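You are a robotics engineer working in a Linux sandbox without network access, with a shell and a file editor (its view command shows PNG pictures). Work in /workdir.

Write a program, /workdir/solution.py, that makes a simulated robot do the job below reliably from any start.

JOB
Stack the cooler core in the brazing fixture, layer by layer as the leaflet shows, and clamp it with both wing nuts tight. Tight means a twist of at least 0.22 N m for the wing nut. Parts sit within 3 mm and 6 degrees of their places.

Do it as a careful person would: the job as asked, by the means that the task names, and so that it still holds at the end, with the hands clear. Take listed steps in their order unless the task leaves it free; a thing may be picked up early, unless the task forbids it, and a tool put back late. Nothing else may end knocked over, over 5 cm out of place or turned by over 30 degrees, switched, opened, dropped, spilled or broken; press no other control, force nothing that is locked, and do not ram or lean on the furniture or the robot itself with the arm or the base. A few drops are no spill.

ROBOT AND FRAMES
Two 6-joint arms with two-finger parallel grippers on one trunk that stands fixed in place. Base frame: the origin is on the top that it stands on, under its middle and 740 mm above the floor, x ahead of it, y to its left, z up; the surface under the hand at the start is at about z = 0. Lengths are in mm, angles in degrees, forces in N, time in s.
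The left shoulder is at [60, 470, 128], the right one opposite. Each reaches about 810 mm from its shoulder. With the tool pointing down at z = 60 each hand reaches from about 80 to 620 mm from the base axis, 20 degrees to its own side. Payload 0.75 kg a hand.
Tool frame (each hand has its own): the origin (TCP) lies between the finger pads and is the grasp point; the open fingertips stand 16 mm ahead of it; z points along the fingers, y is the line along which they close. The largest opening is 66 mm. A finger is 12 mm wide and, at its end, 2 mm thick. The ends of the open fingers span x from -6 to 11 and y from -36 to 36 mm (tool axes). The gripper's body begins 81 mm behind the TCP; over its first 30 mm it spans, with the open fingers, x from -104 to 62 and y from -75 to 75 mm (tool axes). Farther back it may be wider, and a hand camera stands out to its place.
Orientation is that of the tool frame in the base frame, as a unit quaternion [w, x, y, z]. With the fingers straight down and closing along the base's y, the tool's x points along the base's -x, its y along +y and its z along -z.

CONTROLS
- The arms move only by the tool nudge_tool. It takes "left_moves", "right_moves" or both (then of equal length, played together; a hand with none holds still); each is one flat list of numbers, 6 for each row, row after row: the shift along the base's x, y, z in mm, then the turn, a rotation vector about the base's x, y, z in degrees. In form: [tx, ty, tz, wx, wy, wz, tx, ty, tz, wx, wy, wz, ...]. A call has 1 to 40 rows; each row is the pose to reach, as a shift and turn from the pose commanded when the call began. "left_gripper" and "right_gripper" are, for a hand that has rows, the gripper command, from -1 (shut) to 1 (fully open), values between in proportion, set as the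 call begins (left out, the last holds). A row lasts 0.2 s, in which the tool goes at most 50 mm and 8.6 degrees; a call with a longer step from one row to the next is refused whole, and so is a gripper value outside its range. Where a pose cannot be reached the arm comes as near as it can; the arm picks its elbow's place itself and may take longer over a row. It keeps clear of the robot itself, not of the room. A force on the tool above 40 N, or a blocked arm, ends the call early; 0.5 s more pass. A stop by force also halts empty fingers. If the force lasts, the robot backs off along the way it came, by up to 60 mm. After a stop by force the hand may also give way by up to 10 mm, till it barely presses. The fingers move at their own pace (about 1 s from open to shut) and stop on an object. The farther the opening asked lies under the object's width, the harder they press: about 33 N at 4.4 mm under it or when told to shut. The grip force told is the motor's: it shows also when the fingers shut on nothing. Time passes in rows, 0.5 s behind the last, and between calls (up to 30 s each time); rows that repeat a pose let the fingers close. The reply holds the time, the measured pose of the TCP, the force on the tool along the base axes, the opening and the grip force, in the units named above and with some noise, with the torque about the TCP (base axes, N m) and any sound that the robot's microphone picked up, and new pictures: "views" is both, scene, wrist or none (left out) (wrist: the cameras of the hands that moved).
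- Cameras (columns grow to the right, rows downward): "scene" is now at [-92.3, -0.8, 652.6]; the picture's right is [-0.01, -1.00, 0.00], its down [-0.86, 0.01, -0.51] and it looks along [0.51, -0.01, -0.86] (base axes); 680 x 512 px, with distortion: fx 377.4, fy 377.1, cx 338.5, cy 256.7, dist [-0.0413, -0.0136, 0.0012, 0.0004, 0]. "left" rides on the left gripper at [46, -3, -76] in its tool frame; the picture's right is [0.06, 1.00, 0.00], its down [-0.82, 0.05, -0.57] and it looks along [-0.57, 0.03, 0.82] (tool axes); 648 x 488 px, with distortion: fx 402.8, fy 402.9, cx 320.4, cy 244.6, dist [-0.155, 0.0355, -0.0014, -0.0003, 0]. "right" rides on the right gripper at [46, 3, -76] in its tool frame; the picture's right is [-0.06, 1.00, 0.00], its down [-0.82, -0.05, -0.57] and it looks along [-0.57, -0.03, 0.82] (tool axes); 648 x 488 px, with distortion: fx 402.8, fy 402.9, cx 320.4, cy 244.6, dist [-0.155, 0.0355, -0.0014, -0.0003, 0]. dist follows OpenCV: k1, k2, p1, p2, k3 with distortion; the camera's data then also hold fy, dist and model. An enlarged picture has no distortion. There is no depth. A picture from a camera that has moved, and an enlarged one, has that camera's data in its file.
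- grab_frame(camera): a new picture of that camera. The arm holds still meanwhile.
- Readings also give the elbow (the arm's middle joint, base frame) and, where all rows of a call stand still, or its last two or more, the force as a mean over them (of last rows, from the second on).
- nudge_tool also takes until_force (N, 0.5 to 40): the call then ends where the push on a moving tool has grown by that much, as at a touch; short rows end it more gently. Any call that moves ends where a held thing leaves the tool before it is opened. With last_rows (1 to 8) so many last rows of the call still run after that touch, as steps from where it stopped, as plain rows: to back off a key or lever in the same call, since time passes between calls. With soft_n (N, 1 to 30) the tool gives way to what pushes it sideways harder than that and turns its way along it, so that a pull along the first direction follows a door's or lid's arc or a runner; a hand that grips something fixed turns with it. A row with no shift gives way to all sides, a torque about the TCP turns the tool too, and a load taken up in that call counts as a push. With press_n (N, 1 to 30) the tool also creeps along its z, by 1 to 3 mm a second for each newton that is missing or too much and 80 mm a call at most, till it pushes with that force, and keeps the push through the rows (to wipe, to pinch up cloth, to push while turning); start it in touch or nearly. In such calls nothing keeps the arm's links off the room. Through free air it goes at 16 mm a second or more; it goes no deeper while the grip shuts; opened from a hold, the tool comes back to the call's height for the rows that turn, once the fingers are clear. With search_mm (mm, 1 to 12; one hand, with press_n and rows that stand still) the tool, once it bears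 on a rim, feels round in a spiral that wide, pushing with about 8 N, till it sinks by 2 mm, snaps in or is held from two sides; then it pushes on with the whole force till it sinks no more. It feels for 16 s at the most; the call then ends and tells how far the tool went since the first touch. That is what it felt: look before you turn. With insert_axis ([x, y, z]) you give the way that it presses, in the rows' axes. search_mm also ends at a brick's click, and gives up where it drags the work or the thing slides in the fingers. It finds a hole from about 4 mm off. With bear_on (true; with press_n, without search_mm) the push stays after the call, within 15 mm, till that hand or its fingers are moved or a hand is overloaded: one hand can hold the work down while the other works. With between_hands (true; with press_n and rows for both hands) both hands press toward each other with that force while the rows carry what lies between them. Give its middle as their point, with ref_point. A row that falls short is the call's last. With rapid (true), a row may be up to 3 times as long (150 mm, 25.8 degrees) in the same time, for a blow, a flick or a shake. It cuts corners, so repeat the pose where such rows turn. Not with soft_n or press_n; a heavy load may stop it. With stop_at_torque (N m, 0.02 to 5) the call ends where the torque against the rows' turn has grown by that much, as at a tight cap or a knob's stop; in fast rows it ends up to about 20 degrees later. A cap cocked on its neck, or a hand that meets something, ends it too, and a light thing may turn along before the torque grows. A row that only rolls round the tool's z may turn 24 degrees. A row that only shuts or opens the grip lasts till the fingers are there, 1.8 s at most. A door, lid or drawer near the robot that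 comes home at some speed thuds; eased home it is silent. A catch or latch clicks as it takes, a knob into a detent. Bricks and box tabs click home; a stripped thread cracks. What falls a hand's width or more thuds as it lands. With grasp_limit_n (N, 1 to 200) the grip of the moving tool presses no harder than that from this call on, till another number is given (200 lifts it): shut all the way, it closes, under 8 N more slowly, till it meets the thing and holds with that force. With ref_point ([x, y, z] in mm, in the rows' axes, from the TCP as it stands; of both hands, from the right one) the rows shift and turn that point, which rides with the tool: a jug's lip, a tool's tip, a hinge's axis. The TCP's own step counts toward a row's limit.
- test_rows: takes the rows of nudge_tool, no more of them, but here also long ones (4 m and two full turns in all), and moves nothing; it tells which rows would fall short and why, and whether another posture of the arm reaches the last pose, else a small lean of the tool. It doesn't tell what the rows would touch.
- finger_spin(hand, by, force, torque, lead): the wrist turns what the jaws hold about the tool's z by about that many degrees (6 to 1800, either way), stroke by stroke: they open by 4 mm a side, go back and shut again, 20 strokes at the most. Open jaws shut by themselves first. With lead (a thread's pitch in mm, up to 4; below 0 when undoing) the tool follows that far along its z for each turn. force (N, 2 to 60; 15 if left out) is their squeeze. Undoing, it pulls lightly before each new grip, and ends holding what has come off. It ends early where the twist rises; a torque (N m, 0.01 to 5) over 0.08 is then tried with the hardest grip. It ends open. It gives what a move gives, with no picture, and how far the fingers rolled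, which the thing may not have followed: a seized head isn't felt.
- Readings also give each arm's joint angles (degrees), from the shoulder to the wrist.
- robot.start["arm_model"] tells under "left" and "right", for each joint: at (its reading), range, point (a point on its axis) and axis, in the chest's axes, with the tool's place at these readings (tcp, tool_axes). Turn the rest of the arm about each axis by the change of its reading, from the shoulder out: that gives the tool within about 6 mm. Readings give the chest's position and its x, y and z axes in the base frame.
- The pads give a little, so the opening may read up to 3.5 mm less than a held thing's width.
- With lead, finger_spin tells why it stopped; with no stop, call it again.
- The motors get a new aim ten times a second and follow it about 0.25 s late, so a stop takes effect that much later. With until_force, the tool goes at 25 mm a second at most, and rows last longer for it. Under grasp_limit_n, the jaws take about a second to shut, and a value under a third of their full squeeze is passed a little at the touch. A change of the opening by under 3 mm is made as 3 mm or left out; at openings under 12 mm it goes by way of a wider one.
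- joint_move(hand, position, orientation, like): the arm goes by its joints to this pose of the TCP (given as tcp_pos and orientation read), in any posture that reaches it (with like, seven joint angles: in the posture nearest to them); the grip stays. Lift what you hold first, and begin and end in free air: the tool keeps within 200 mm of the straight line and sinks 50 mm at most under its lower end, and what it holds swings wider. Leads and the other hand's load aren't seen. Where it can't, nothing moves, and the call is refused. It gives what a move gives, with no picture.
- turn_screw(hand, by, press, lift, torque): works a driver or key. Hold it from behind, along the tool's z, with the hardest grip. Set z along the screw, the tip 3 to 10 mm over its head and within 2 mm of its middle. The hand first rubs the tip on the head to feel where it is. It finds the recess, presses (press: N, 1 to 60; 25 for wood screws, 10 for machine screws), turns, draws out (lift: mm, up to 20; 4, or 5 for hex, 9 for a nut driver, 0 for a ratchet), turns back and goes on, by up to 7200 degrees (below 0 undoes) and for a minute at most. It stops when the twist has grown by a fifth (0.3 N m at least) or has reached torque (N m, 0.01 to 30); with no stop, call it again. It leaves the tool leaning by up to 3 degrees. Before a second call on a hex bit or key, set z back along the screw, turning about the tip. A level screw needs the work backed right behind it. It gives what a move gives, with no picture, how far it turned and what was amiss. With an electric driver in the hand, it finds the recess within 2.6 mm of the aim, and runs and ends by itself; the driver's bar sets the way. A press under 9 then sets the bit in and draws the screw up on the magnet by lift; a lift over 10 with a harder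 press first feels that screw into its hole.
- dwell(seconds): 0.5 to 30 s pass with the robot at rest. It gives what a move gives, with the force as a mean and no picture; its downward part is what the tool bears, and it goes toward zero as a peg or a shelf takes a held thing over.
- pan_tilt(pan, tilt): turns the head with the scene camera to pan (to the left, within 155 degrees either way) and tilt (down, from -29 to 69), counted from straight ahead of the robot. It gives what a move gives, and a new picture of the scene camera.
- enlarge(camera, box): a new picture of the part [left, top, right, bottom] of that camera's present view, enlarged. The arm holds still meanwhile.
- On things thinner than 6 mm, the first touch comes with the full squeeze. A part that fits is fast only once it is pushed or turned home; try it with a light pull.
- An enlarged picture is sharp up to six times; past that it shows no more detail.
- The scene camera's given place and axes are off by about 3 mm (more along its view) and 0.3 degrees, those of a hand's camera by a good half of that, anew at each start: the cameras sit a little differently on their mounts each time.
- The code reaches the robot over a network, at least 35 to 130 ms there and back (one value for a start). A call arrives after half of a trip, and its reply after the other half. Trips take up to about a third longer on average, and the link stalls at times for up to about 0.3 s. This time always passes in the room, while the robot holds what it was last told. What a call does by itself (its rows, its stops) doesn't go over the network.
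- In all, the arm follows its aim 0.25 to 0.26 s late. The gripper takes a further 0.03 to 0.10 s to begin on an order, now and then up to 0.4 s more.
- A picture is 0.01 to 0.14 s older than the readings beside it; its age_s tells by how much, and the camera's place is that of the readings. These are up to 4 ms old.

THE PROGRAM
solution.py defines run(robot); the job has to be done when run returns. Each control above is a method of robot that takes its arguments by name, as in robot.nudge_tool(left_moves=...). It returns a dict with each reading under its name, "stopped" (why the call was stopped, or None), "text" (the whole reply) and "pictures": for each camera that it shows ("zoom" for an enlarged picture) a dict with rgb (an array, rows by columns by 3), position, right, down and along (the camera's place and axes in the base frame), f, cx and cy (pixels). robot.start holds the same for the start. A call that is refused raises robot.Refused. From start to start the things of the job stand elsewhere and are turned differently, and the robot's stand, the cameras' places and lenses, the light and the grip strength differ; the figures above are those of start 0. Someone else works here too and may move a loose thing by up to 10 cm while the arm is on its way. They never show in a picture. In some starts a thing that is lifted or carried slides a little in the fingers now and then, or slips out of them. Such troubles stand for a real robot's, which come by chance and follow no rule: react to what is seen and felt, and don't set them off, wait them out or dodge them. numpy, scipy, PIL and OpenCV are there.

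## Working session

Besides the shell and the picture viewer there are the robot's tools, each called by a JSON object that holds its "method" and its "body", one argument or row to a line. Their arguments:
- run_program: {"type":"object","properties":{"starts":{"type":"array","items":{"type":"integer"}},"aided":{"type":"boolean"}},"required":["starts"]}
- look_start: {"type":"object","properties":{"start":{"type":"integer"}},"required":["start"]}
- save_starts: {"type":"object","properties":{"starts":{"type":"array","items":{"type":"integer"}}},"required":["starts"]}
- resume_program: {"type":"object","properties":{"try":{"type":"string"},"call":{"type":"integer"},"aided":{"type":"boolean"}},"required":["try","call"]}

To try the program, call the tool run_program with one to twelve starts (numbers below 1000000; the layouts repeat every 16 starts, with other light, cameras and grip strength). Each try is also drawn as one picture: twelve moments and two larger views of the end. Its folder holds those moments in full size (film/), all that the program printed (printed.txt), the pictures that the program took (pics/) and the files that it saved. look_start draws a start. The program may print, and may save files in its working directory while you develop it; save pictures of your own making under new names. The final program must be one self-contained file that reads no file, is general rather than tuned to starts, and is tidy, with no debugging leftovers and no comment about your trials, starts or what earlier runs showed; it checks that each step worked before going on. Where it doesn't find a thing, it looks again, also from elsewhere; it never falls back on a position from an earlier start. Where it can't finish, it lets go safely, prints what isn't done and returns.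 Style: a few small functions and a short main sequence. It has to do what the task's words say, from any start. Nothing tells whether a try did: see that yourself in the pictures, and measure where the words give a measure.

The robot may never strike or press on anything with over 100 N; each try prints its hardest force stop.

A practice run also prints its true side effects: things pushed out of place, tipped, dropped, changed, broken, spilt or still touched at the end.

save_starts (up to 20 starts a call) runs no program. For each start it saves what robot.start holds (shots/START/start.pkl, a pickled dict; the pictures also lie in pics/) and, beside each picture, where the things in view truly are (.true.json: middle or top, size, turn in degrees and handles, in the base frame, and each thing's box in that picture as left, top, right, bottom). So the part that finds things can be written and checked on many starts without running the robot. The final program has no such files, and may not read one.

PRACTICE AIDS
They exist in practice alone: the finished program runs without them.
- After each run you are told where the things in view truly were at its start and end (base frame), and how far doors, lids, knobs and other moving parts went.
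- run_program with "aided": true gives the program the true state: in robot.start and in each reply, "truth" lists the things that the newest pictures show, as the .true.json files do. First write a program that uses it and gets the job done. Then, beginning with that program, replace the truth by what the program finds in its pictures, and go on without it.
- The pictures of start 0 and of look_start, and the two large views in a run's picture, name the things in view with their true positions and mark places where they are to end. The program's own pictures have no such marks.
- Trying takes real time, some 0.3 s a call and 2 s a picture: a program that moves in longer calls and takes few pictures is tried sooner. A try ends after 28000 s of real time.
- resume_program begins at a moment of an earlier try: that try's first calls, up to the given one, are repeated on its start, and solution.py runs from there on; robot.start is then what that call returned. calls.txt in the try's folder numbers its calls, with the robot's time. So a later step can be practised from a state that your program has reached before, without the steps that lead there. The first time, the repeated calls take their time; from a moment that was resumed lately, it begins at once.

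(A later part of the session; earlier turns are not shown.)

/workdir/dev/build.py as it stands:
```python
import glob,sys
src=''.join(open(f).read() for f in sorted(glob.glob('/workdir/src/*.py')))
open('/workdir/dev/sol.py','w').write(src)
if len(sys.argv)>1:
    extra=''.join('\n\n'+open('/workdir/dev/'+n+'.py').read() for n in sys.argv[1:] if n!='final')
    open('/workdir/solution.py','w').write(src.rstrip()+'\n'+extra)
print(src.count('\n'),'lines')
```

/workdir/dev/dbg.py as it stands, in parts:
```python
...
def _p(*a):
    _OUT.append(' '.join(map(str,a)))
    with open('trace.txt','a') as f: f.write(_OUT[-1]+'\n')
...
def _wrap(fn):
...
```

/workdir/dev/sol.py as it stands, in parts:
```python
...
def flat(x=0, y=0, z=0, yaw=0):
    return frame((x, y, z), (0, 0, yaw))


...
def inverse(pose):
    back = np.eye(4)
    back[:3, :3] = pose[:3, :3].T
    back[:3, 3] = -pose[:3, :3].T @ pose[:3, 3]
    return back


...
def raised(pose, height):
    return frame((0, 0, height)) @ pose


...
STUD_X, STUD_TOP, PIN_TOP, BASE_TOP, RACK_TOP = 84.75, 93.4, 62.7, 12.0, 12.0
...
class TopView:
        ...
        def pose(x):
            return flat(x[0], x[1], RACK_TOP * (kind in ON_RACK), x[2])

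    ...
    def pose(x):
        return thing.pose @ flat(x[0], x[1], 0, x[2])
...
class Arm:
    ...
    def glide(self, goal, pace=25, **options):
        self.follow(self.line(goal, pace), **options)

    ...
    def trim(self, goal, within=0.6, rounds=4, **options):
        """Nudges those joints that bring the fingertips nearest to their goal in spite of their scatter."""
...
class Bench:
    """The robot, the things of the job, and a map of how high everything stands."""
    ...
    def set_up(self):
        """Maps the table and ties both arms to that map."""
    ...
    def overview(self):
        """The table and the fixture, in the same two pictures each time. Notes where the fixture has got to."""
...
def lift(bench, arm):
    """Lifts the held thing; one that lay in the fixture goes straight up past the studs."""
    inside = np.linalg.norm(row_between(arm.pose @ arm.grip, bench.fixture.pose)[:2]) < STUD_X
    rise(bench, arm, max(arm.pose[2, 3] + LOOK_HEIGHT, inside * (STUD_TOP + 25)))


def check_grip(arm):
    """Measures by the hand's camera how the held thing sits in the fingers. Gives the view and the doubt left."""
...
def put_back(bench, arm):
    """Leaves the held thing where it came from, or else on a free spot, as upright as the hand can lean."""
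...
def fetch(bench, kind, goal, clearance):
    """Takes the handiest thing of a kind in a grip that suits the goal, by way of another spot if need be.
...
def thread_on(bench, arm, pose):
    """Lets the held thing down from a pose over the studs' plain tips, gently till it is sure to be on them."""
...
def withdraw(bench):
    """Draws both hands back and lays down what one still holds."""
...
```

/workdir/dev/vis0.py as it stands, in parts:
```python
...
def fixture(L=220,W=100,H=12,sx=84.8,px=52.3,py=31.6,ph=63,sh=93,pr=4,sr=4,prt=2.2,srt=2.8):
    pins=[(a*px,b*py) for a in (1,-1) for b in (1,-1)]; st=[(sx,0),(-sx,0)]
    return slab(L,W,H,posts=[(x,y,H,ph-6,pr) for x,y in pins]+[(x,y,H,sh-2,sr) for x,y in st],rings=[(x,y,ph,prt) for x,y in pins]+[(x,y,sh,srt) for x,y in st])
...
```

View /workdir/v.png

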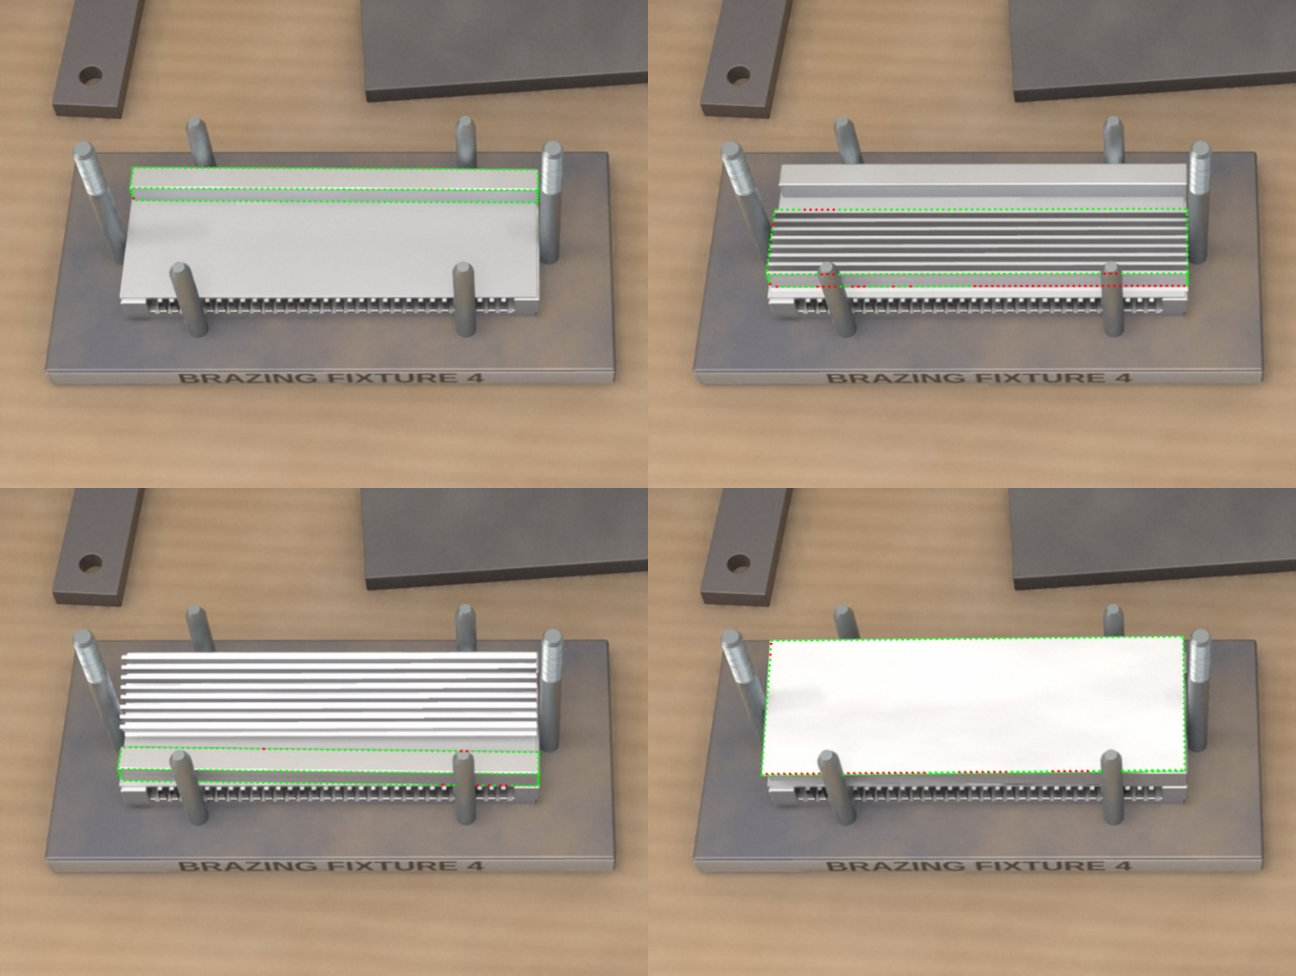

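```bash
cd /workdir; awk '/== long bar/{c++} c>=1' runs/062_start301/trace.txt | head -90 | cut -c1-170; cat dev/m.py
```

```text
== long bar @302 t539
 take left long bar [162.  217.1   0. ] yaw -0 hold [0.  0.  4.5] lean 0 cost 0.0  to [280.7  72.6  32.2] @302 t539
  fit 67 @305 take_bearings q 0.96/390 s 0.89 x [ 0.1 -0.2 -0.1  0.1  0.1  0. ]
  lower z34 [ 0.6 -0.7  1.  -0.  -0.   0.2] @306
  fit 68 @307 look_at/hand long bar q 1.00/102 s 0.92 x [ 0.8  0.2 -0.  -0.  -0.   0. ]
  top 10.0
  lower z4 [-0.3  0.8 -0.7  0.   0.1 -0.1] @309
  trim z4 [-0.3  0.8 -0.7  0.   0.1 -0.1] @309
 took gap 9.2 force 19.9 @310 t554
  fit 69 @316 check_grip/hand long bar q 0.99/108 s 0.93 x [-0.4 -0.   0.4 -0.  -0.2  0.4]
  trim z102 [-0.3 -0.2 -0.2 -0.3  0.1 -0. ] @319
  fit 70 @320 check_grip/hand long bar q 0.99/108 s 0.86 x [-0.5 -0.   0.1  0.  -0.1 -0. ]
  fit 71 @321 check_aim/head long bar q 0.98/114 s 0.98 x [ 0.6  0.1  0.2  0.2  0.7 -0. ]
  trim z101 [ 0.2 -0.4  0.2  0.3 -0.2 -0.1] @322
  lower z32 [-1.2  0.6  0.7  0.1  0.1 -0.1] @323
  trim z32 [ 0.1 -0.2  0.7 -0.1 -0.4 -0. ] @324
  fit 72 @334 stack_part/head long bar q 0.99/194 s 0.92 x [ 0.3 -1.   0.  -0.2  0.2 -0.4]
== narrow fin @334 t595
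 take left narrow fin [458.  316.6   0. ] yaw 90 hold [0. 0. 3.] lean 0 cost 0.0  to [251.7  72.5  32.2] @334 t595
  fit 73 @337 take_bearings q 0.00/0 s 0.00 x [0. 0. 0. 0. 0. 0.]
  lower z33 [ 0.9 -0.8  2.2 -0.2 -0.3  0.1] @338
  fin 74 @339 look_at/hand narrow fin True [1.3 0.3 0.  0.  0.  0. ]
  top 10.0
  lower z3 [ 0.6 -0.2 -0.1  0.  -0.1  0.2] @341
  trim z3 [ 0.6 -0.2 -0.1  0.  -0.1  0.2] @341
 took gap 32.0 force 11.0 @342 t611
  trim z101 [-0.7  0.3  1.1  0.3  0.4 -0. ] @353
  fin 75 @354 check_aim/head narrow fin True [-0.3  0.6  0.   0.   0.   0. ]
  trim z101 [ 0.1 -0.2  1.1  0.1  0.1 -0.1] @355
  lower z32 [ 0.4 -0.7 -0.7 -0.1  0.1  0.1] @356
  fin 76 @366 stack_part/head narrow fin True [0.3 0.3 0.  0.  0.  0. ]
== long bar @366 t658
  lower z54 [-1.7 -0.9 -0.5  0.   0.1 -0.3] @369
  lower z34 [-1.6 -1.  -0.4  0.1  0.1 -0.2] @370
  lower z34 [-2.7 -1.5  0.2  0.  -0.1 -0.4] @371
  lower z34 [-2.2 -3.   1.1 -0.3 -0.1 -0.2] @372
  lower z36 [ 0.1 -1.7  1.3 -0.1 -0.1 -0.2] @373
 take right long bar [501.3 -34.1   0. ] yaw 42 hold [-10.    0.    5.4] lean 10 cost 1.8  to [238.   72.5  32.2] @376 t686
  fit 77 @382 take_bearings q 0.78/167 s 0.60 x [-0.9  0.7  0.1 -0.  -0.1 -0. ]
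  lower z35 [-0.1  0.1  1.9  0.1 -0.1  0.1] @383
  fit 78 @384 look_at/hand long bar q 0.95/104 s 0.87 x [-1.4  1.8  0.4 -0.  -0.   0.1]
  top 10.4
  lower z6 [-2.3 -0.9 -3.  -0.3  0.3  0.1] @387
  trim z6 [ 0.  -0.1  0.7 -0.2 -0.2  0.2] @390
 took gap 9.2 force 20.0 @391 t716
  fit 79 @396 check_grip/hand long bar q 0.99/110 s 0.85 x [-0.2 -0.2  0.1  0.   0.   0.5]
  trim z104 [-0.2  0.4  0.5  0.1 -0.2  0.1] @401
  fit 80 @402 check_grip/hand long bar q 0.97/110 s 0.87 x [ 0.   0.1 -0.7  0.  -0.4 -0. ]
  fit 81 @403 check_aim/head long bar q 0.99/117 s 0.93 x [-0.1  0.2 -0.3 -0.1 -0.5 -0. ]
  trim z105 [-0.2 -0.3  1.  -0.3  0.2  0.1] @404
  lower z50 [-0.4  0.1  0.1  0.   0.1  0.2] @405
  trim z50 [-0.4  0.1  0.1  0.   0.1  0.2] @405
  lower z47 [ 0.8  1.   0.   0.4 -0.   0.2] @406
  lower z39 [-1.5 -0.9 -1.9 -0.2  0.1  0.3] @408
  trim z39 [-0.4 -0.8 -1.8 -0.  -0.5 -0. ] @411
  fit 82 @422 stack_part/head long bar q 0.99/185 s 0.99 x [ 0.2  1.3 -0.  -0.2  0.1 -0.8]
== thin sheet @422 t770
 take right thin sheet [ 407.  -212.8   12. ] yaw 97 hold [ 0.   0.  -6.6] lean 5 cost 0.3  to [259.2  72.6  49.2] @422 t770
  fit 83 @425 take_bearings q 0.87/658 s 0.83 x [-0.1  0.4 -0.4 -0.  -0.1  0. ]
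  lower z35 [-0.1  0.5  1.9  0.2 -0.2  0.1] @426
  fit 84 @427 look_at/hand thin sheet q 1.00/131 s 0.99 x [-0.1  0.4 -0.2  0.  -0.  -0.1]
  top 13.3
  lower z5 [-0.2 -0.8 -0.7 -0.1  0.2  0. ] @429
  trim z5 [-0.2 -0.8 -0.7 -0.1  0.2  0. ] @429
 took gap 53.0 force 20.3 @430 t785
  fit 85 @437 check_grip/hand thin sheet q 1.00/148 s 0.99 x [ 0.5  0.1  0.2 -0.2 -0.1 -0. ]
  trim z98 [ 0.1 -0.2  1.4 -0.1 -0.6 -0.2] @441
  fit 86 @442 check_grip/hand thin sheet q 1.00/148 s 0.98 x [ 0.3  0.  -0.  -0.1  0.1 -0. ]
  fit 87 @443 check_aim/head thin sheet q 0.81/142 s 0.56 x [ 0.2 -0.1 -0.2 -0.  -0.1  0.1]
  trim z98 [ 0.3 -0.2  0.9 -0.2 -0.5 -0.2] @443
  lower z39 [-1.1  0.6  2.9  0.3 -0.1  0.3] @446
  fit 88 @457 stack_part/head thin sheet q 1.00/217 s 1.00 x [-0.8 -0.2  6.  11.1 -0.7  0.2]
TROUBLE @457 t835 Trouble: the thin sheet does not lie in its place.
  hunt thin sheet [255.3  74.   50.3] ypr [ 89.2   1.7 -36.6] @459 t835
  hunt thin sheet [258.6  74.1  45.4] ypr [ 90.8   1.1 -14.5] @466 t856
  fit 89 @466 track_down q 0.98/519 s 0.98 x [-0.7  0.  -0.4  1.1 -1.1 -0.3]
  tracked thin sheet [258.7  73.4  45.1] ypr [ 90.7  -0.  -13.4] @466 t856
survey @477 t880 missing []
== thin sheet @477 t880
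 take left thin sheet [258.9  73.4  44.4] yaw -89 hold [ 0.  0. -7.] lean 0 cost 0.0  to [259.2  72.6  49.2] @477 t880
  fit 90 @480 take_bearings q 0.73/609 s 0.61 x [ 0.2  0.4 -0.1 -0.   0.   0. ]
  lower z68 [ 0.6 -0.8 -1.3  0.1 -0.1 -0.1] @481
  fit 91 @482 look_at/hand thin sheet q 1.00/135 s 0.99 x [-0.4 -0.4 -0.3  0.2 -0.2  0. ]
  top 45.5
  lower z37 [ 0.1 -0.4  0.3 -0.   0.1 -0.2] @484
  trim z38 [ 0.1 -0.4 -0.  -0.   0.1 -0.2] @484
 took gap 53.0 force 20.4 @485 t899
  fit 92 @490 check_grip/hand thin sheet q 1.00/149 s 0.99 x [ 0.   0.1 -0.1  0.1 -0.  -0.4]
  trim z98 [-0.1 -0.4 -0.5 -0.1  0.  -0.2] @491
  fit 93 @492 check_grip/hand thin sheet q 1.00/148 s 0.99 x [-0.  -0.   0.   0.1 -0.   0. ]
import sys,glob
from u import *
d=sorted(glob.glob('/workdir/runs/%s*'%sys.argv[1]))[0]
ims=[]
for a in sys.argv[2:]:
    if a[0]=='p':
        f=glob.glob(d+'/pics/%03d_*.png'%int(a[1:]))[0]; im=cv2.imread(f); ims.append(cv2.resize(np.clip(255*(im/255)**.7,0,255).astype(np.uint8),(648,488)))
    else: ims.append(cv2.imread(d+'/fit%03d.jpg'%int(a)))
mont(ims,min(len(ims),2 if len(ims)<5 else 3),rgb=False,scale=1 if len(ims)<5 else .75)
```

```bash
cd /workdir/dev; python3 m.py 062_start301 80 81; ls ../runs/062_start301/ | grep -v fit | head -50
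```

```text
calls.txt
film
film.png
log.pkl
pics
printed.txt
solution.py
state_end_894.z
state_hunt_457.z
state_hunt_508.z
state_hunt_573.z
state_hunt_622.z
state_hunt_680.z
state_hunt_740.z
state_hunt_792.z
state_hunt_842.z
state_longbar_302.z
state_longbar_366.z
state_narrowfin_334.z
state_shortbar_133.z
state_shortbar_220.z
state_thickplate_80.z
state_thinsheet_261.z
state_thinsheet_422.z
state_thinsheet_477.z
state_thinsheet_528.z
state_thinsheet_593.z
state_thinsheet_642.z
state_thinsheet_700.z
state_thinsheet_760.z
state_thinsheet_812.z
state_thinsheet_862.z
state_trouble_457.z
state_trouble_508.z
state_trouble_573.z
state_trouble_615.z
state_trouble_680.z
state_trouble_740.z
state_trouble_792.z
state_trouble_842.z
state_widefin_167.z
trace.txt
```

View /workdir/v.png

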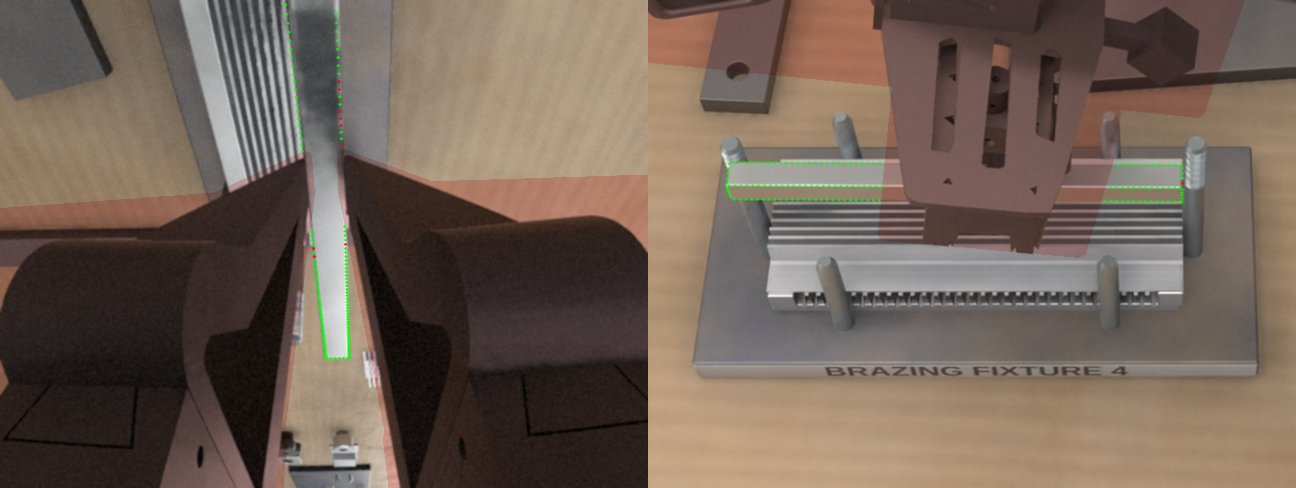

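```bash
cd /workdir/dev; cat e69.py; python3 e69.py "pressure bar" 062 058 057 | cut -c1-200; awk '/== pressure bar/{c++} c>=1' ../runs/062_start303/trace.txt | head -32 | cut -c1-170
```

```text
import re,glob,pickle,numpy as np
np.set_printoptions(precision=1,suppress=True,linewidth=200)
def v(s): return np.array([float(x) for x in re.findall(r'-?\d+\.\d*',s[s.index('['):s.index(']')])])
import sys
for d in sorted(sum((glob.glob('/workdir/runs/%s_start*'%p) for p in sys.argv[2:]),[])):
    T=open(d+'/trace.txt').read().split('\n')
    nuts=[l.split()[-1] for l in T if l.startswith('  nut True')]
    for i,l in enumerate(T):
        if 'stack_part/head '+sys.argv[1] in l and T[i-1].startswith('  lower'):
            j=i-1
            while T[j].startswith('  lower'): j-=1
            print(d[-3:],'z',np.array([v(x)[2] for x in T[j+1:i]]),'fit',v(l)[:5],'nuts',nuts[-1:],nuts[-4:-3])
276 z [3.4 3.3 3.3 3.2 0.4 1.1] fit [ 0.2  0.3  0.   0.6 -0. ] nuts ['76.4'] ['75.5']
277 z [-0.8 -0.6 -0.7 -0.6 -0.6 -0.4] fit [0.1 0.4 0.1 1.4 0.1] nuts ['75.0'] ['75.0']
278 z [ 2.8 -0.5 -0.4 -0.5 -0.6 -0.6] fit [-0.9 -0.1 -1.6 -1.2  0.1] nuts ['75.4'] ['75.7']
279 z [ 1.4  0.9 -0.2 -0.3 -0.1  0. ] fit [-1.  -0.1 -1.3 -1.  -0.1] nuts ['75.5'] ['75.7']
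280 z [ 0.5 -0.5  1.3  1.1 -0.1  0.2] fit [ 0.1 -0.3 -2.2 -1.7 -0.1] nuts ['74.8'] ['74.1']
281 z [3.6 3.6 3.6 3.6 1.1 0.8] fit [ 0.5  0.  -1.7 -0.5  0. ] nuts ['76.0'] ['76.0']
282 z [2.8 2.8 2.8 0.8 1.  0.1] fit [-0.1  0.1 -1.5 -1.3  0.2] nuts ['75.0'] ['73.9']
283 z [-0.   0.2 -0.4 -0.4  0.7 -0.2] fit [-0.7 -0.1 -2.6 -1.3 -0.1] nuts ['74.2'] ['74.8']
284 z [-0.1 -0.3 -0.6 -0.4 -0.5 -0.4] fit [-0.9 -0.2 -1.4 -0.7 -0. ] nuts ['75.9'] ['76.3']
285 z [ 0.2 -0.2  0.  -0.7  1.   1.1] fit [-1.1 -0.2 -1.9 -1.4  0.2] nuts ['74.6'] ['77.5']
286 z [-0.2 -0.   2.5  2.4  2.4  2.3] fit [ 0.6  0.3 -0.3 -0.5 -0.1] nuts ['75.7'] ['74.9']
287 z [1.9 1.3 1.1 1.1 1.2 0.8] fit [ 0.7  0.3 -0.7 -0.7 -0.2] nuts ['75.1'] ['75.0']
288 z [0.8 0.7 0.6 1.  0.9 0.7] fit [-0.3  0.  -1.8 -0.7  0. ] nuts ['76.1'] ['74.9']
290 z [ 0.1 -0.3  0.2  0.2 -0.5 -0.3] fit [-0.  -0.2 -1.7 -1.3 -0.1] nuts ['74.6'] ['75.9']
291 z [ 1.1  0.1 -0.1 -0.1 -0.1 -0.1] fit [-0.7 -0.2 -1.2 -1.3  0.1] nuts ['75.6'] ['75.0']
292 z [0.7 1.1 1.6 1.8 0.5 0.7] fit [-0.1  0.2 -0.   0.4 -0. ] nuts ['77.8'] ['75.4']
293 z [ 0.9 -0.3  1.8  0.5 -0.1  0.3] fit [ 0.9 -0.3 -1.8 -0.9 -0.2] nuts ['75.5'] ['75.3']
294 z [-0.5 -0.1  0.8 -0.6  0.6  0.3] fit [-0.5 -0.1 -1.7 -0.9  0.1] nuts ['74.5'] ['75.0']
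295 z [3.2 3.2 3.7 1.2 0.5 0.1] fit [-0.3 -0.1 -1.1 -0.9 -0. ] nuts ['76.0'] ['75.5']
297 z [ 1.  -0.6  0.9  1.  -0.1 -0.3] fit [ 0.5  0.2 -0.7 -0.9  0.2] nuts ['75.6'] ['74.6']
298 z [2.8 2.7 2.7 0.3 0.5 0. ] fit [ 0.   0.1 -1.2 -1.4  0.2] nuts ['75.2'] ['75.3']
299 z [ 1.6  1.5  0.2 -0.6  1.5 -0.3] fit [ 0.5 -0.3 -1.9 -1.8  0. ] nuts ['75.0'] ['74.9']
300 z [ 2.2 -0.7 -0.2 -1.   0.1 -0.5] fit [ 0.2 -0.2 -1.9 -1.2  0.2] nuts ['75.9'] ['75.7']
302 z [ 1.9  0.9  1.  -0.1  0.2  0.3] fit [-0.7  0.  -1.3 -1.4 -0.1] nuts ['75.3'] ['74.5']
303 z [3.3 3.3 3.2 3.3 3.  3. ] fit [ 0.8  0.2  2.2 -1.2 -0.1] nuts ['79.3'] ['78.4']
304 z [ 2.5  2.5  2.4  2.5 -0.   0. ] fit [ 0.5  0.1 -1.6 -2.1  0.4] nuts ['74.6'] ['75.4']
305 z [4.  3.9 4.  0.9 0.6 0.9] fit [-0.9 -0.  -1.7 -1.3 -0. ] nuts ['76.7'] ['74.7']
306 z [-1.2 -1.1 -0.7 -0.5 -1.  -0.5] fit [ 0.5 -0.1 -1.3 -1.1  0.2] nuts ['74.5'] ['75.4']
307 z [-0.2  0.2 -0.3 -0.5 -0.4 -0.5] fit [-0.8 -0.2 -1.8 -0.8  0.2] nuts ['75.4'] ['74.9']
308 z [2.4 2.4 2.4 0.  0.4 0.4] fit [-0.7  0.3 -0.3 -1.   0.1] nuts ['75.3'] ['74.9']
309 z [ 2.8 -1.1 -0.8 -1.  -0.7 -0.6] fit [-0.6 -0.1  0.   0.5 -0.4] nuts ['75.1'] ['75.0']
310 z [ 0.5  0.6  0.6  0.  -0.3 -0.1] fit [-0.3  0.  -2.  -1.2  0.5] nuts ['75.9'] ['74.9']
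311 z [0.6 0.5 0.4 0.4 0.5 0.6] fit [-1.  -0.1 -1.4 -1.1  0.1] nuts ['75.5'] ['75.5']
== pressure bar @659 t1247
 take left pressure bar [594.  105.7   0. ] yaw -96 hold [-35.    0.    4.7] lean 11 cost 16.8 SLIDE to [452.6 247.1   0. ] @659 t1247
  fit 131 @662 take_bearings q 0.88/170 s 0.88 x [ 0.7  0.2 -0.   0.   0.1  0. ]
  lower z35 [-0.8 -0.6  1.5  0.   0.1 -0.1] @663
  fit 132 @664 look_at/hand pressure bar q 0.81/220 s 0.75 x [-0.9 -1.4  0.3  0.  -0.  -0.1]
  top 10.3
  lower z5 [-0.1 -0.1  0.5  0.1  0.  -0.1] @666
  trim z6 [-0.1 -0.1  0.   0.1  0.  -0.1] @666
 took gap 27.8 force 33.3 @669 t1277
 take left pressure bar [457.4 243.7   0. ] yaw -96 hold [0.  0.  1.5] lean 0 cost 0.0  to [265.5  74.7  68.9] @674 t1285
  fit 133 @676 take_bearings q 0.51/82 s 0.41 x [ 0.6 -0.1  0.   0.   0.1  0. ]
  lower z32 [ 2.2 -2.   1.3 -0.1 -0.2  0. ] @677
  fit 134 @678 look_at/hand pressure bar q 0.94/144 s 0.93 x [ 0.5 -2.3 -0.1 -0.   0.   0.5]
  top 9.9
  lower z1 [ 0.6 -0.3  1.4 -0.1 -0.3  0.1] @680
  trim z3 [ 0.6 -0.3 -0.  -0.1 -0.3  0.1] @680
 took gap 27.8 force 32.6 @681 t1296
  fit 135 @686 check_grip/hand pressure bar q 0.93/165 s 0.85 x [ 0.3  0.   0.4 -0.   0.3  0. ]
  trim z101 [-0.  -0.3  1.2  0.4  0.3  0. ] @690
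  fit 136 @691 check_grip/hand pressure bar q 0.93/164 s 0.85 x [-0.2  0.   0.2 -0.1  0.1 -0. ]
  fit 137 @692 check_aim/head pressure bar q 1.00/212 s 1.00 x [ 0.1 -0.6 -0.7 -0.1 -0.1  0. ]
  trim z101 [-0.3  0.2  0.5  0.2  0.4  0. ] @692
  fit 138 @694 check_grip/hand pressure bar q 0.92/163 s 0.89 x [-0.4  0.4  0.  -0.  -0.4  0.1]
  lower z68 [ 0.7 -1.1  3.3 -0.6 -0.3  0. ] @697
  lower z68 [ 0.8  0.5  3.3 -0.2 -0.3  0.1] @700
  lower z68 [-0.8 -1.1  3.2 -0.3 -0.2  0. ] @703
  lower z68 [ 0.8 -2.5  3.3 -0.8 -0.4  0. ] @706
  lower z68 [ 1.7 -1.1  3.  -0.6 -0.4  0.1] @709
  lower z68 [ 0.5 -1.1  3.  -0.4 -0.2  0.1] @712
  fit 139 @722 stack_part/head pressure bar q 0.98/291 s 0.97 x [ 0.8  0.2  2.2 -1.2 -0.1 -0. ]
  nut False z 77.9
== nut @725 t1366
```

```bash
cd /workdir/dev; cat xt.py x0.py x9.py; cat ../src/60_bench.py | sed -n 1,249p
```

```text
# threading practice: the first line-ups are put off on purpose
_OFF=[(0,2.4,0),(0,-3.2,0),(3,0,0),None,(-2.6,0,0),(0,-2.2,0),(2,2,0),None]
_lu=line_up
def line_up(bench,arm,pose):
    _lu(bench,arm,pose)
    o=_OFF.pop(0) if _OFF else None
    _p(' OFFSET',o,_at())
    if o: arm.trim(pose@flat(o[0],o[1],0,o[2])@inverse(arm.grip),0.4)
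_cg=check_grip
def check_grip(arm):
    r=_cg(arm)
    if _sys._getframe(1).f_code.co_name=='thread_on':
        t=arm.held; u=t.shape.points[t.shape.points[:,2]==0]; F=_B[0].fixture.pose
        _p(' THREAD top %.1f'%(apply(t.pose,u)[:,2].max()-STUD_TOP),(inverse(F)@t.pose)[:3,3],_ypr(inverse(F)@t.pose),arm.reply[arm.hand+'_wrist_force'])
        for l in _LOG[::-1]:
            if 'truth' in l[2]:
                for u in l[2]['truth']:
                    if u['name']==t.kind and np.linalg.norm(np.array(u['centre'])-t.pose[:3,3])<40: _p('  truth',u['centre'],'tilt',u['tilt'],u['foot_top_z'])
                break
    return r
run=_wrap(run)
TRIES=4
run=_wrap(run)


# ---------------------------------------------------------------- the bench, and where a hand fits

TRAVEL_HEIGHT, LOOK_HEIGHT = 140, 30
MOST_STRAIN = 11.8  # N m that a shoulder surely lifts
MOST_COST = 120  # a dearer plan would run the fingers into something
MOST_LEAN = {1: 42, -1: 52}  # with the hand's camera on top and underneath
SPARE = np.array([7, 7, 4, 7, 7, 7])  # degrees that a plan leaves to each joint's limit
HALF_TURN = flat(yaw=180)


def both_ways(pose):
    return pose, pose @ HALF_TURN


def lowest(thing, pose):
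    return apply(pose, thing.shape.points)[:, 2].min()


def lattice(corners, spacing):
    """Points all through a body that is given by its eight corners."""
    points = np.reshape(corners, (2, 2, 2, 3)).astype(float)
    for axis in range(3):
        ends = np.moveaxis(points, axis, 0)
        count = int(np.linalg.norm(ends[1] - ends[0], axis=-1).max() / spacing[axis]) + 2
        points = np.moveaxis(np.linspace(ends[0], ends[1], count), 0, axis)
    return points.reshape(-1, 3)


FINGER_POINTS = np.vstack([lattice(FINGER, (6, 6, 3)), lattice(KNUCKLE, (7, 7, 30))])
BODY_POINTS = np.vstack([lattice(HAND_CAMERA, (7, 7, 30)), lattice(HAND_BODY, (8, 8, 90))])


class Hold:
    """A way to grip a thing: the tool's pose in its frame, the width between the jaws, and what it costs."""

    def __init__(self, kind, offset, lean, roll=0, shallow=False, crosswise=False, leeway=12):
        self.width = SIZES[kind][not crosswise]
        self.opening = min(self.width + (8 if kind == 'narrow fin' else 14), FULL_GAP)
        roll *= np.degrees(np.arcsin(7.5 / self.opening))
        height = (4.3 if roll else -2 if shallow else GRIPS[kind][0]) + 5.15 * abs(np.sin(np.radians(lean)))
        self.pose = (flat(yaw=90 * crosswise) @ frame((offset, 0, height), (roll, 0, 0))
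                     @ pointing_down(0, 0, 0, 0, lean) @ frame(-TIP))
        self.cost = (lean / 10) ** 2 + (offset / leeway) ** 2 + 6 * bool(roll) + 2 * shallow + crosswise


def holds(thing, rough, sliding):
    """The holds that suit the fixture, or also rougher ones that only serve to bring a thing nearer; cheapest first."""
    kind, farthest = thing.kind, 70 if sliding else 60 if rough and (thing.astray or thing.weight < 0.5) else 20
    leeway = 40 if sliding else 7 if kind == 'pressure bar' else 12 if farthest == 20 else 20
    offsets = {'wing nut': [0], 'short bar': [-3, 3]}.get(kind, np.linspace(-farthest, farthest, 7 if farthest == 60 else 5))
    leans = range(-40, 41, 5) if rough else [0] if kind == 'wing nut' else range(-25, 26, 5)
    rolls = (0, -1, 1) if rough and kind not in ON_RACK else [0]
    found = [Hold(kind, *choice, leeway=leeway) for choice in product(offsets, leans, rolls, {False, kind in ON_RACK})]
    if rough and kind == 'short bar':
        found += [Hold(kind, offset, lean, crosswise=True) for offset, lean in product((0, -18, 18), leans)]
    return sorted(found, key=lambda hold: hold.cost)


Plan = namedtuple('Plan', 'cost thing arm hold start end sliding', defaults=[None] * 6)


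class Bench:
    """The robot, the things of the job, and a map of how high everything stands."""

    def __init__(self, robot):
        self.robot, self.arms = robot, [Arm(robot, hand) for hand in ('left', 'right')]
        self.head, self.things, self.fixture, self.frame, self.before = None, [], None, None, None
        self.unknown, self.room = np.zeros(MAP_SIZE), np.full(MAP_SIZE, np.inf)

    def set_up(self):
        """Maps the table and ties both arms to that map."""
        for arm in self.arms:
            arm.park()
            if not any(arm.find_mount(picture) for picture in arm.first_pictures()):
                raise Trouble(f'the {arm.hand} camera does not show its fingers')
        self.head, self.things, self.fixture = Head(self.robot), [], None
        views = self.head.tiles()
        self.head.level(views, take_stock(TopView(views), []))
        self.survey(views)
        if 'fixture' in missing(self.things):
            raise Trouble('the fixture is not to be seen')
        self.fixture = next(thing for thing in self.things if thing.kind == 'fixture')
        if self.fixture.pose[0, 1] < 0:
            self.fixture.pose = self.fixture.pose @ HALF_TURN
        self.frame = apply(self.fixture.pose, self.fixture.shape.points)
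        locate(self.close_up(), self.fixture, spread(1, 1, 0.3, 0.05, 0.05, 0.5))
        for arm in self.arms:
            self.calibrate(arm)

    def survey(self, views=None):
        """Maps the table anew with both arms out of the way."""
        for arm in self.arms:
            arm.park()
        top = TopView(views or self.head.tiles())
        self.things = take_stock(top, [thing for thing in self.things if thing.stacked or thing.astray
                                       or thing is self.fixture or top.likeness(thing.kind, thing.pose) > 0.6])
        self.unknown = np.minimum(grown(top.tallest_unknown(), 2), np.maximum(self.unknown, 25 if self.fixture else 200))
        self.room = cv2.distanceTransform((np.maximum(self.unknown, self.heights()) < 100).astype(np.uint8),
                                          cv2.DIST_L2, 5)

    def look_around(self):
        """Looks from above, with the hands' cameras, for the things that the head does not show."""
        for arm in self.arms:
            for x, y, yaw in ((200, 330, 0), (420, 400, 0), (480, 150, 0), (250, 30, 0), (330, 300, -180)):
                pose = pointing_down(x, y * arm.side, 220, yaw * arm.side, 15)
                if missing(self.things) and arm.joints_for(pose, spare=SPARE) is not None:
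                    arm.travel(pose)
                    take_stock(TopView([arm.picture()]), self.things)
            arm.park()

    def close_up(self):
        return self.head.close_up(apply(self.fixture.pose, self.fixture.shape.points))

    def overview(self):
        """The table and the fixture, in the same two pictures each time. Notes where the fixture has got to."""
        for arm in self.arms:
            arm.park()
        views, seen = [self.head.picture(), self.head.close_up(self.frame)], copy(self.fixture)
        if locate(views[1], seen, spread(8, 8, 0.05, 0.02, 0.02, 4), self.stack()) is None:
            raise Trouble('the fixture is not where it was')
        shift = seen.pose @ inverse(self.fixture.pose)
        if np.linalg.norm(step_between(self.fixture.pose, seen.pose) * (1, 1, 0, 0, 0, 1.5)) > 1.2:
            for thing in (self.fixture, *self.stack()):
                thing.pose = shift @ thing.pose
        return views

    def vacate(self, thing):
        """Masks the place that a thing has left in the last overview, so that it won't count as a change."""
        for view in self.before if not thing.astray else ():
            view.cover(apply(inverse(view.pose) @ thing.pose, thing.shape.points), 3)

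    def calibrate(self, arm):
        """Lets an arm take its bearings from several sides."""
        (x, y), side = self.fixture.pose[:2, 3], arm.side
        matched = 0
        for place in [(x, y + 130 * side, 230, -90 * side, 0), (x + 140, 200 * side, 200, 0, 0),
                      (x + 30, 330 * side, 180, -90 * side, -15), (x, y + 50 * side, 150, -90 * side, 10),
                      (x + 120, 170 * side, 160, -150 * side, 0), (x + 170, 280 * side, 160, -40 * side, 15)]:
            if arm.joints_for(pointing_down(*place), spare=SPARE) is not None:
                arm.travel(pointing_down(*place))
                matched += arm.take_bearings(self.landmarks())
        arm.park()
        if matched < 3:
            raise Trouble(f'the {arm.hand} arm did not find its bearings')

    def landmarks(self):
        return [thing for thing in self.things if thing.sure and not thing.astray]

    def stack(self):
        return [thing for thing in self.things if thing.stacked]

    def loose(self, kind):
        """The things of a kind that are yet to be stacked; only those that got away, if there are any."""
        things = [thing for thing in self.things if thing.kind == kind and not thing.stacked]
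        return [thing for thing in things if thing.astray] or things

    def bodies(self, without, sunk=0):
        """The bodies of the known things but one; those of the fixture's base and the stack may be sunk."""
        return [apply(raised(thing.pose, -sunk * (thing.stacked or body is SHAPES['fixture'].bodies[0])), body)
                for thing in self.things if thing is not without for body in thing.shape.bodies]

    def heights(self, without=None):
        """The map of what a hand keeps clear of. The base and the stack are sunk, as the fingers touch their tops."""
        return grown(relief([post(x, y, ring) for x, y, rings in ROBOT for ring in rings] + self.bodies(without, 8)), 2)

    def hover(self, arm, pose):
        """The nearest pose at travelling height, within reach, where the hand has room to turn."""
        shifts = np.array([(x, y, TRAVEL_HEIGHT - pose[2, 3]) for x, y in product(range(-200, 201, 10), repeat=2)])
        poses = np.repeat(pose[None], len(shifts), 0)
        poses[:, :3, 3] += shifts
        fine = (arm.stretch(poses) < 590) & (self.room[cells(poses[:, :3, 3] - 90 * pose[:3, 2])] > 135)
        return poses[np.argmin(np.linalg.norm(shifts, axis=1) + 1e3 * ~fine)]

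    def overhang(self, hold, place):
        """A fine for fingers that stand over the fin beside a short bar's place."""
        bar, finger = apply(inverse(self.fixture.pose), [place[:3, 3], apply(place @ hold.pose, TIP - (0, 0, 9))])
        return 5 * max(0, 77.5 - abs(finger[0])) * (np.hypot(abs(bar[0]) - 75, bar[1]) < 2)

    def effort(self, arm, hold, place, rise, heights, weight):
        """What it costs an arm to come down on a place with a weight, the last part straight; inf if it can't."""
        pose = place @ hold.pose
        high = raised(pose, rise)
        if max(arm.stretch(pose), arm.stretch(high)) > 603:
            return np.inf
        hover = self.hover(arm, high)
        postures = [arm.joints_for(p, spare=SPARE) for p in (pose, high, hover)]
        if (any(joints is None or arm.strain(joints, weight) > MOST_STRAIN for joints in postures)
                or np.ptp(postures, axis=0).max() > 100):
            return np.inf
        hand = np.vstack([BODY_POINTS, *on_jaws(FINGER_POINTS, hold.opening)])
        way = [apply(high, hand) + share * (hover - high)[:3, 3] for share in np.linspace(0, 1, 6)]
        points = np.array([apply(pose, hand), *way])
        known, unknown = (ground[cells(points)] > np.maximum(points[..., 2] - 3, 0)
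                          for ground in (heights, self.unknown))
        if known[:, :len(BODY_POINTS)].any() or points[0, :, 2].min() < -3.5 or points[0, :len(BODY_POINTS), 2].min() < 5:
            return np.inf
        for x, y, rings in ROBOT:
            inward = np.r_[(x, y) - apply(pose, (0, 0, -75))[:2], 0]
            distance = np.linalg.norm(inward)
            if distance < rings[0][1] + 100 and arm.meets_body([hover, *frame(inward * 6 / distance) @ [high, raised(pose, -8)]]):
                return np.inf
        straight = max(0, 45 - min(joints[ELBOW] for joints in postures[:2])) / 15
        repeats = sum(np.linalg.norm(row_between(tried, pose)) < 8 for tried in arm.tried)
        touches = 30 * known.any() + known.sum() + 4 * unknown.any() + unknown.sum() / 50
        return straight ** 2 + 2 * repeats + touches + self.overhang(hold, place)

    def plan(self, thing, start, goal, rise=LOOK_HEIGHT, rough=False, sliding=False):
        """The cheapest way to carry or slide a thing between two poses."""
        best, heights, weight = Plan(MOST_COST), self.heights(without=thing), 0 if sliding else thing.weight
        for hold, arm in product(holds(thing, rough, sliding), self.arms):
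            if hold.cost >= best.cost:
                break
            starts = [(self.effort(arm, hold, pose, LOOK_HEIGHT, heights, weight), pose) for pose in both_ways(start)]
            if hold.cost + min(map(first, starts)) < best.cost:
                ends = [(self.effort(arm, hold, pose, rise, heights, weight), pose) for pose in both_ways(goal)]
                for (taking, taken), (leaving, left) in (zip if sliding else product)(starts, ends):
                    best = min(best, Plan(hold.cost + taking + leaving, thing, arm, hold, taken, left, sliding), key=first)
        return best

    def bare(self, thing, margin):
        """A test of whether a thing would have bare table round it at a pose."""
        taken = grown(np.uint8(np.maximum(self.unknown, self.heights(without=thing)) > 0), margin)
        taken[:-MAP_CORNER[0]] = 1  # behind the head
        outline = lattice(block(*thing.size), (10, 10, 99))
        return lambda pose: not taken[cells(apply(pose, outline))].any()

    def free_spots(self, thing):
        """Bare places on the table for a thing, those that both arms reach best coming first."""
        spots = [flat(x, y, 0, yaw) for x, y, yaw in product(range(160, 480, 20), range(-300, 301, 20), (0, 45, 90, 135))]
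        return sorted(filter(self.bare(thing, 16), spots), key=lambda spot: max(arm.stretch(spot @ DOWN) for arm in self.arms))

    def slides(self, thing):
        """Places to which a thing can be slid over bare table, as near to each arm as may be."""
        bare, spots = self.bare(thing, 6), []
        for step in circle(0, 0, 0, 10):
            spots += takewhile(bare, (frame(step * count) @ thing.pose for count in range(1, 21)))
        return [spot for arm in self.arms
                for spot in sorted(spots, key=lambda spot: max(arm.stretch(spot @ DOWN), 440))[:9:4]]

    def relays(self, thing):
        """Plans that only bring a thing to a handier place."""
        if thing.weight > 2:
            yield from (self.plan(thing, thing.pose, spot, rough=True, sliding=True) for spot in self.slides(thing))
        if thing.astray:
            yield self.plan(thing, thing.pose, thing.home, rough=True)
        if thing.kind != 'thin sheet':
            yield from (self.plan(thing, thing.pose, spot, rough=True) for spot in self.free_spots(thing)[:40:5])
```

```bash
cd /workdir/dev; cat > xs.py <<'EOF'
# shoulder practice: the bar is put on the bare studs, off on purpose, and eased down in several ways
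def _exp(robot):
    bench=Bench(robot); bench.set_up(); bench.before=bench.overview()
    level=65
    planned=bench.fixture.pose@flat(0,0,level+4)
    arm,entry=fetch(bench,'pressure bar',planned,STUD_TOP+1-level)
    turn=inverse(planned)@entry
    thread_on(bench,arm,raised(entry,STUD_TOP+1-level))
    rng=np.random.default_rng(int(abs(robot.start['left_tcp_pos'][0])*10)); n=0
    for trial in range(30):
        a=rng.uniform(0,2*np.pi); r=rng.uniform(1.5,3); off=flat(r*np.cos(a),r*np.sin(a),0,rng.uniform(-.5,.5))
        at=lambda x,y,z: bench.fixture.pose@off@flat(x,y,level+z)@turn@inverse(arm.grip)
        zerr=lambda: arm.pose[2,3]-at(0,0,0)[2,3]
        arm.glide(at(0,0,12),4,push=0); arm.trim(at(0,0,12),.6,2,push=0)
        arm.glide(at(0,0,0),8,push=0); z0=zerr()
        if z0<1.8: _p('TRIAL off',off[:2,3],'no hang %.1f'%z0); continue
        var='BCDE'[n%4]; n+=1; zs=[z0]
        for k in range(8):
            ang=np.radians(135*k); c,s=np.cos(ang),np.sin(ang)
            if var=='B': arm.glide(at(3*c,3*s,1),1.5,push=0)
            if var=='C': arm.glide(at(5*c,5*s,0),2,push=0)
            if var=='D': arm.glide(at(1.5*c,1.5*s,6),3,push=0); arm.glide(at(1.5*c,1.5*s,0),3,push=0)
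            if var=='E': arm.glide(at(5*c,5*s,1),1.5,push=-1)
            zs.append(zerr())
            if zs[-1]<z0-1.5: break
        _p('TRIAL off',off[:2,3],var,np.array(zs))
        if n>=12: break
    bench.overview if 0 else None
    check_grip(arm)
    lift(bench,arm); put_back(bench,arm); withdraw(bench)
run=_wrap(_exp)
EOF
python3 build.py dbg xs
```

```text
1989 lines
```

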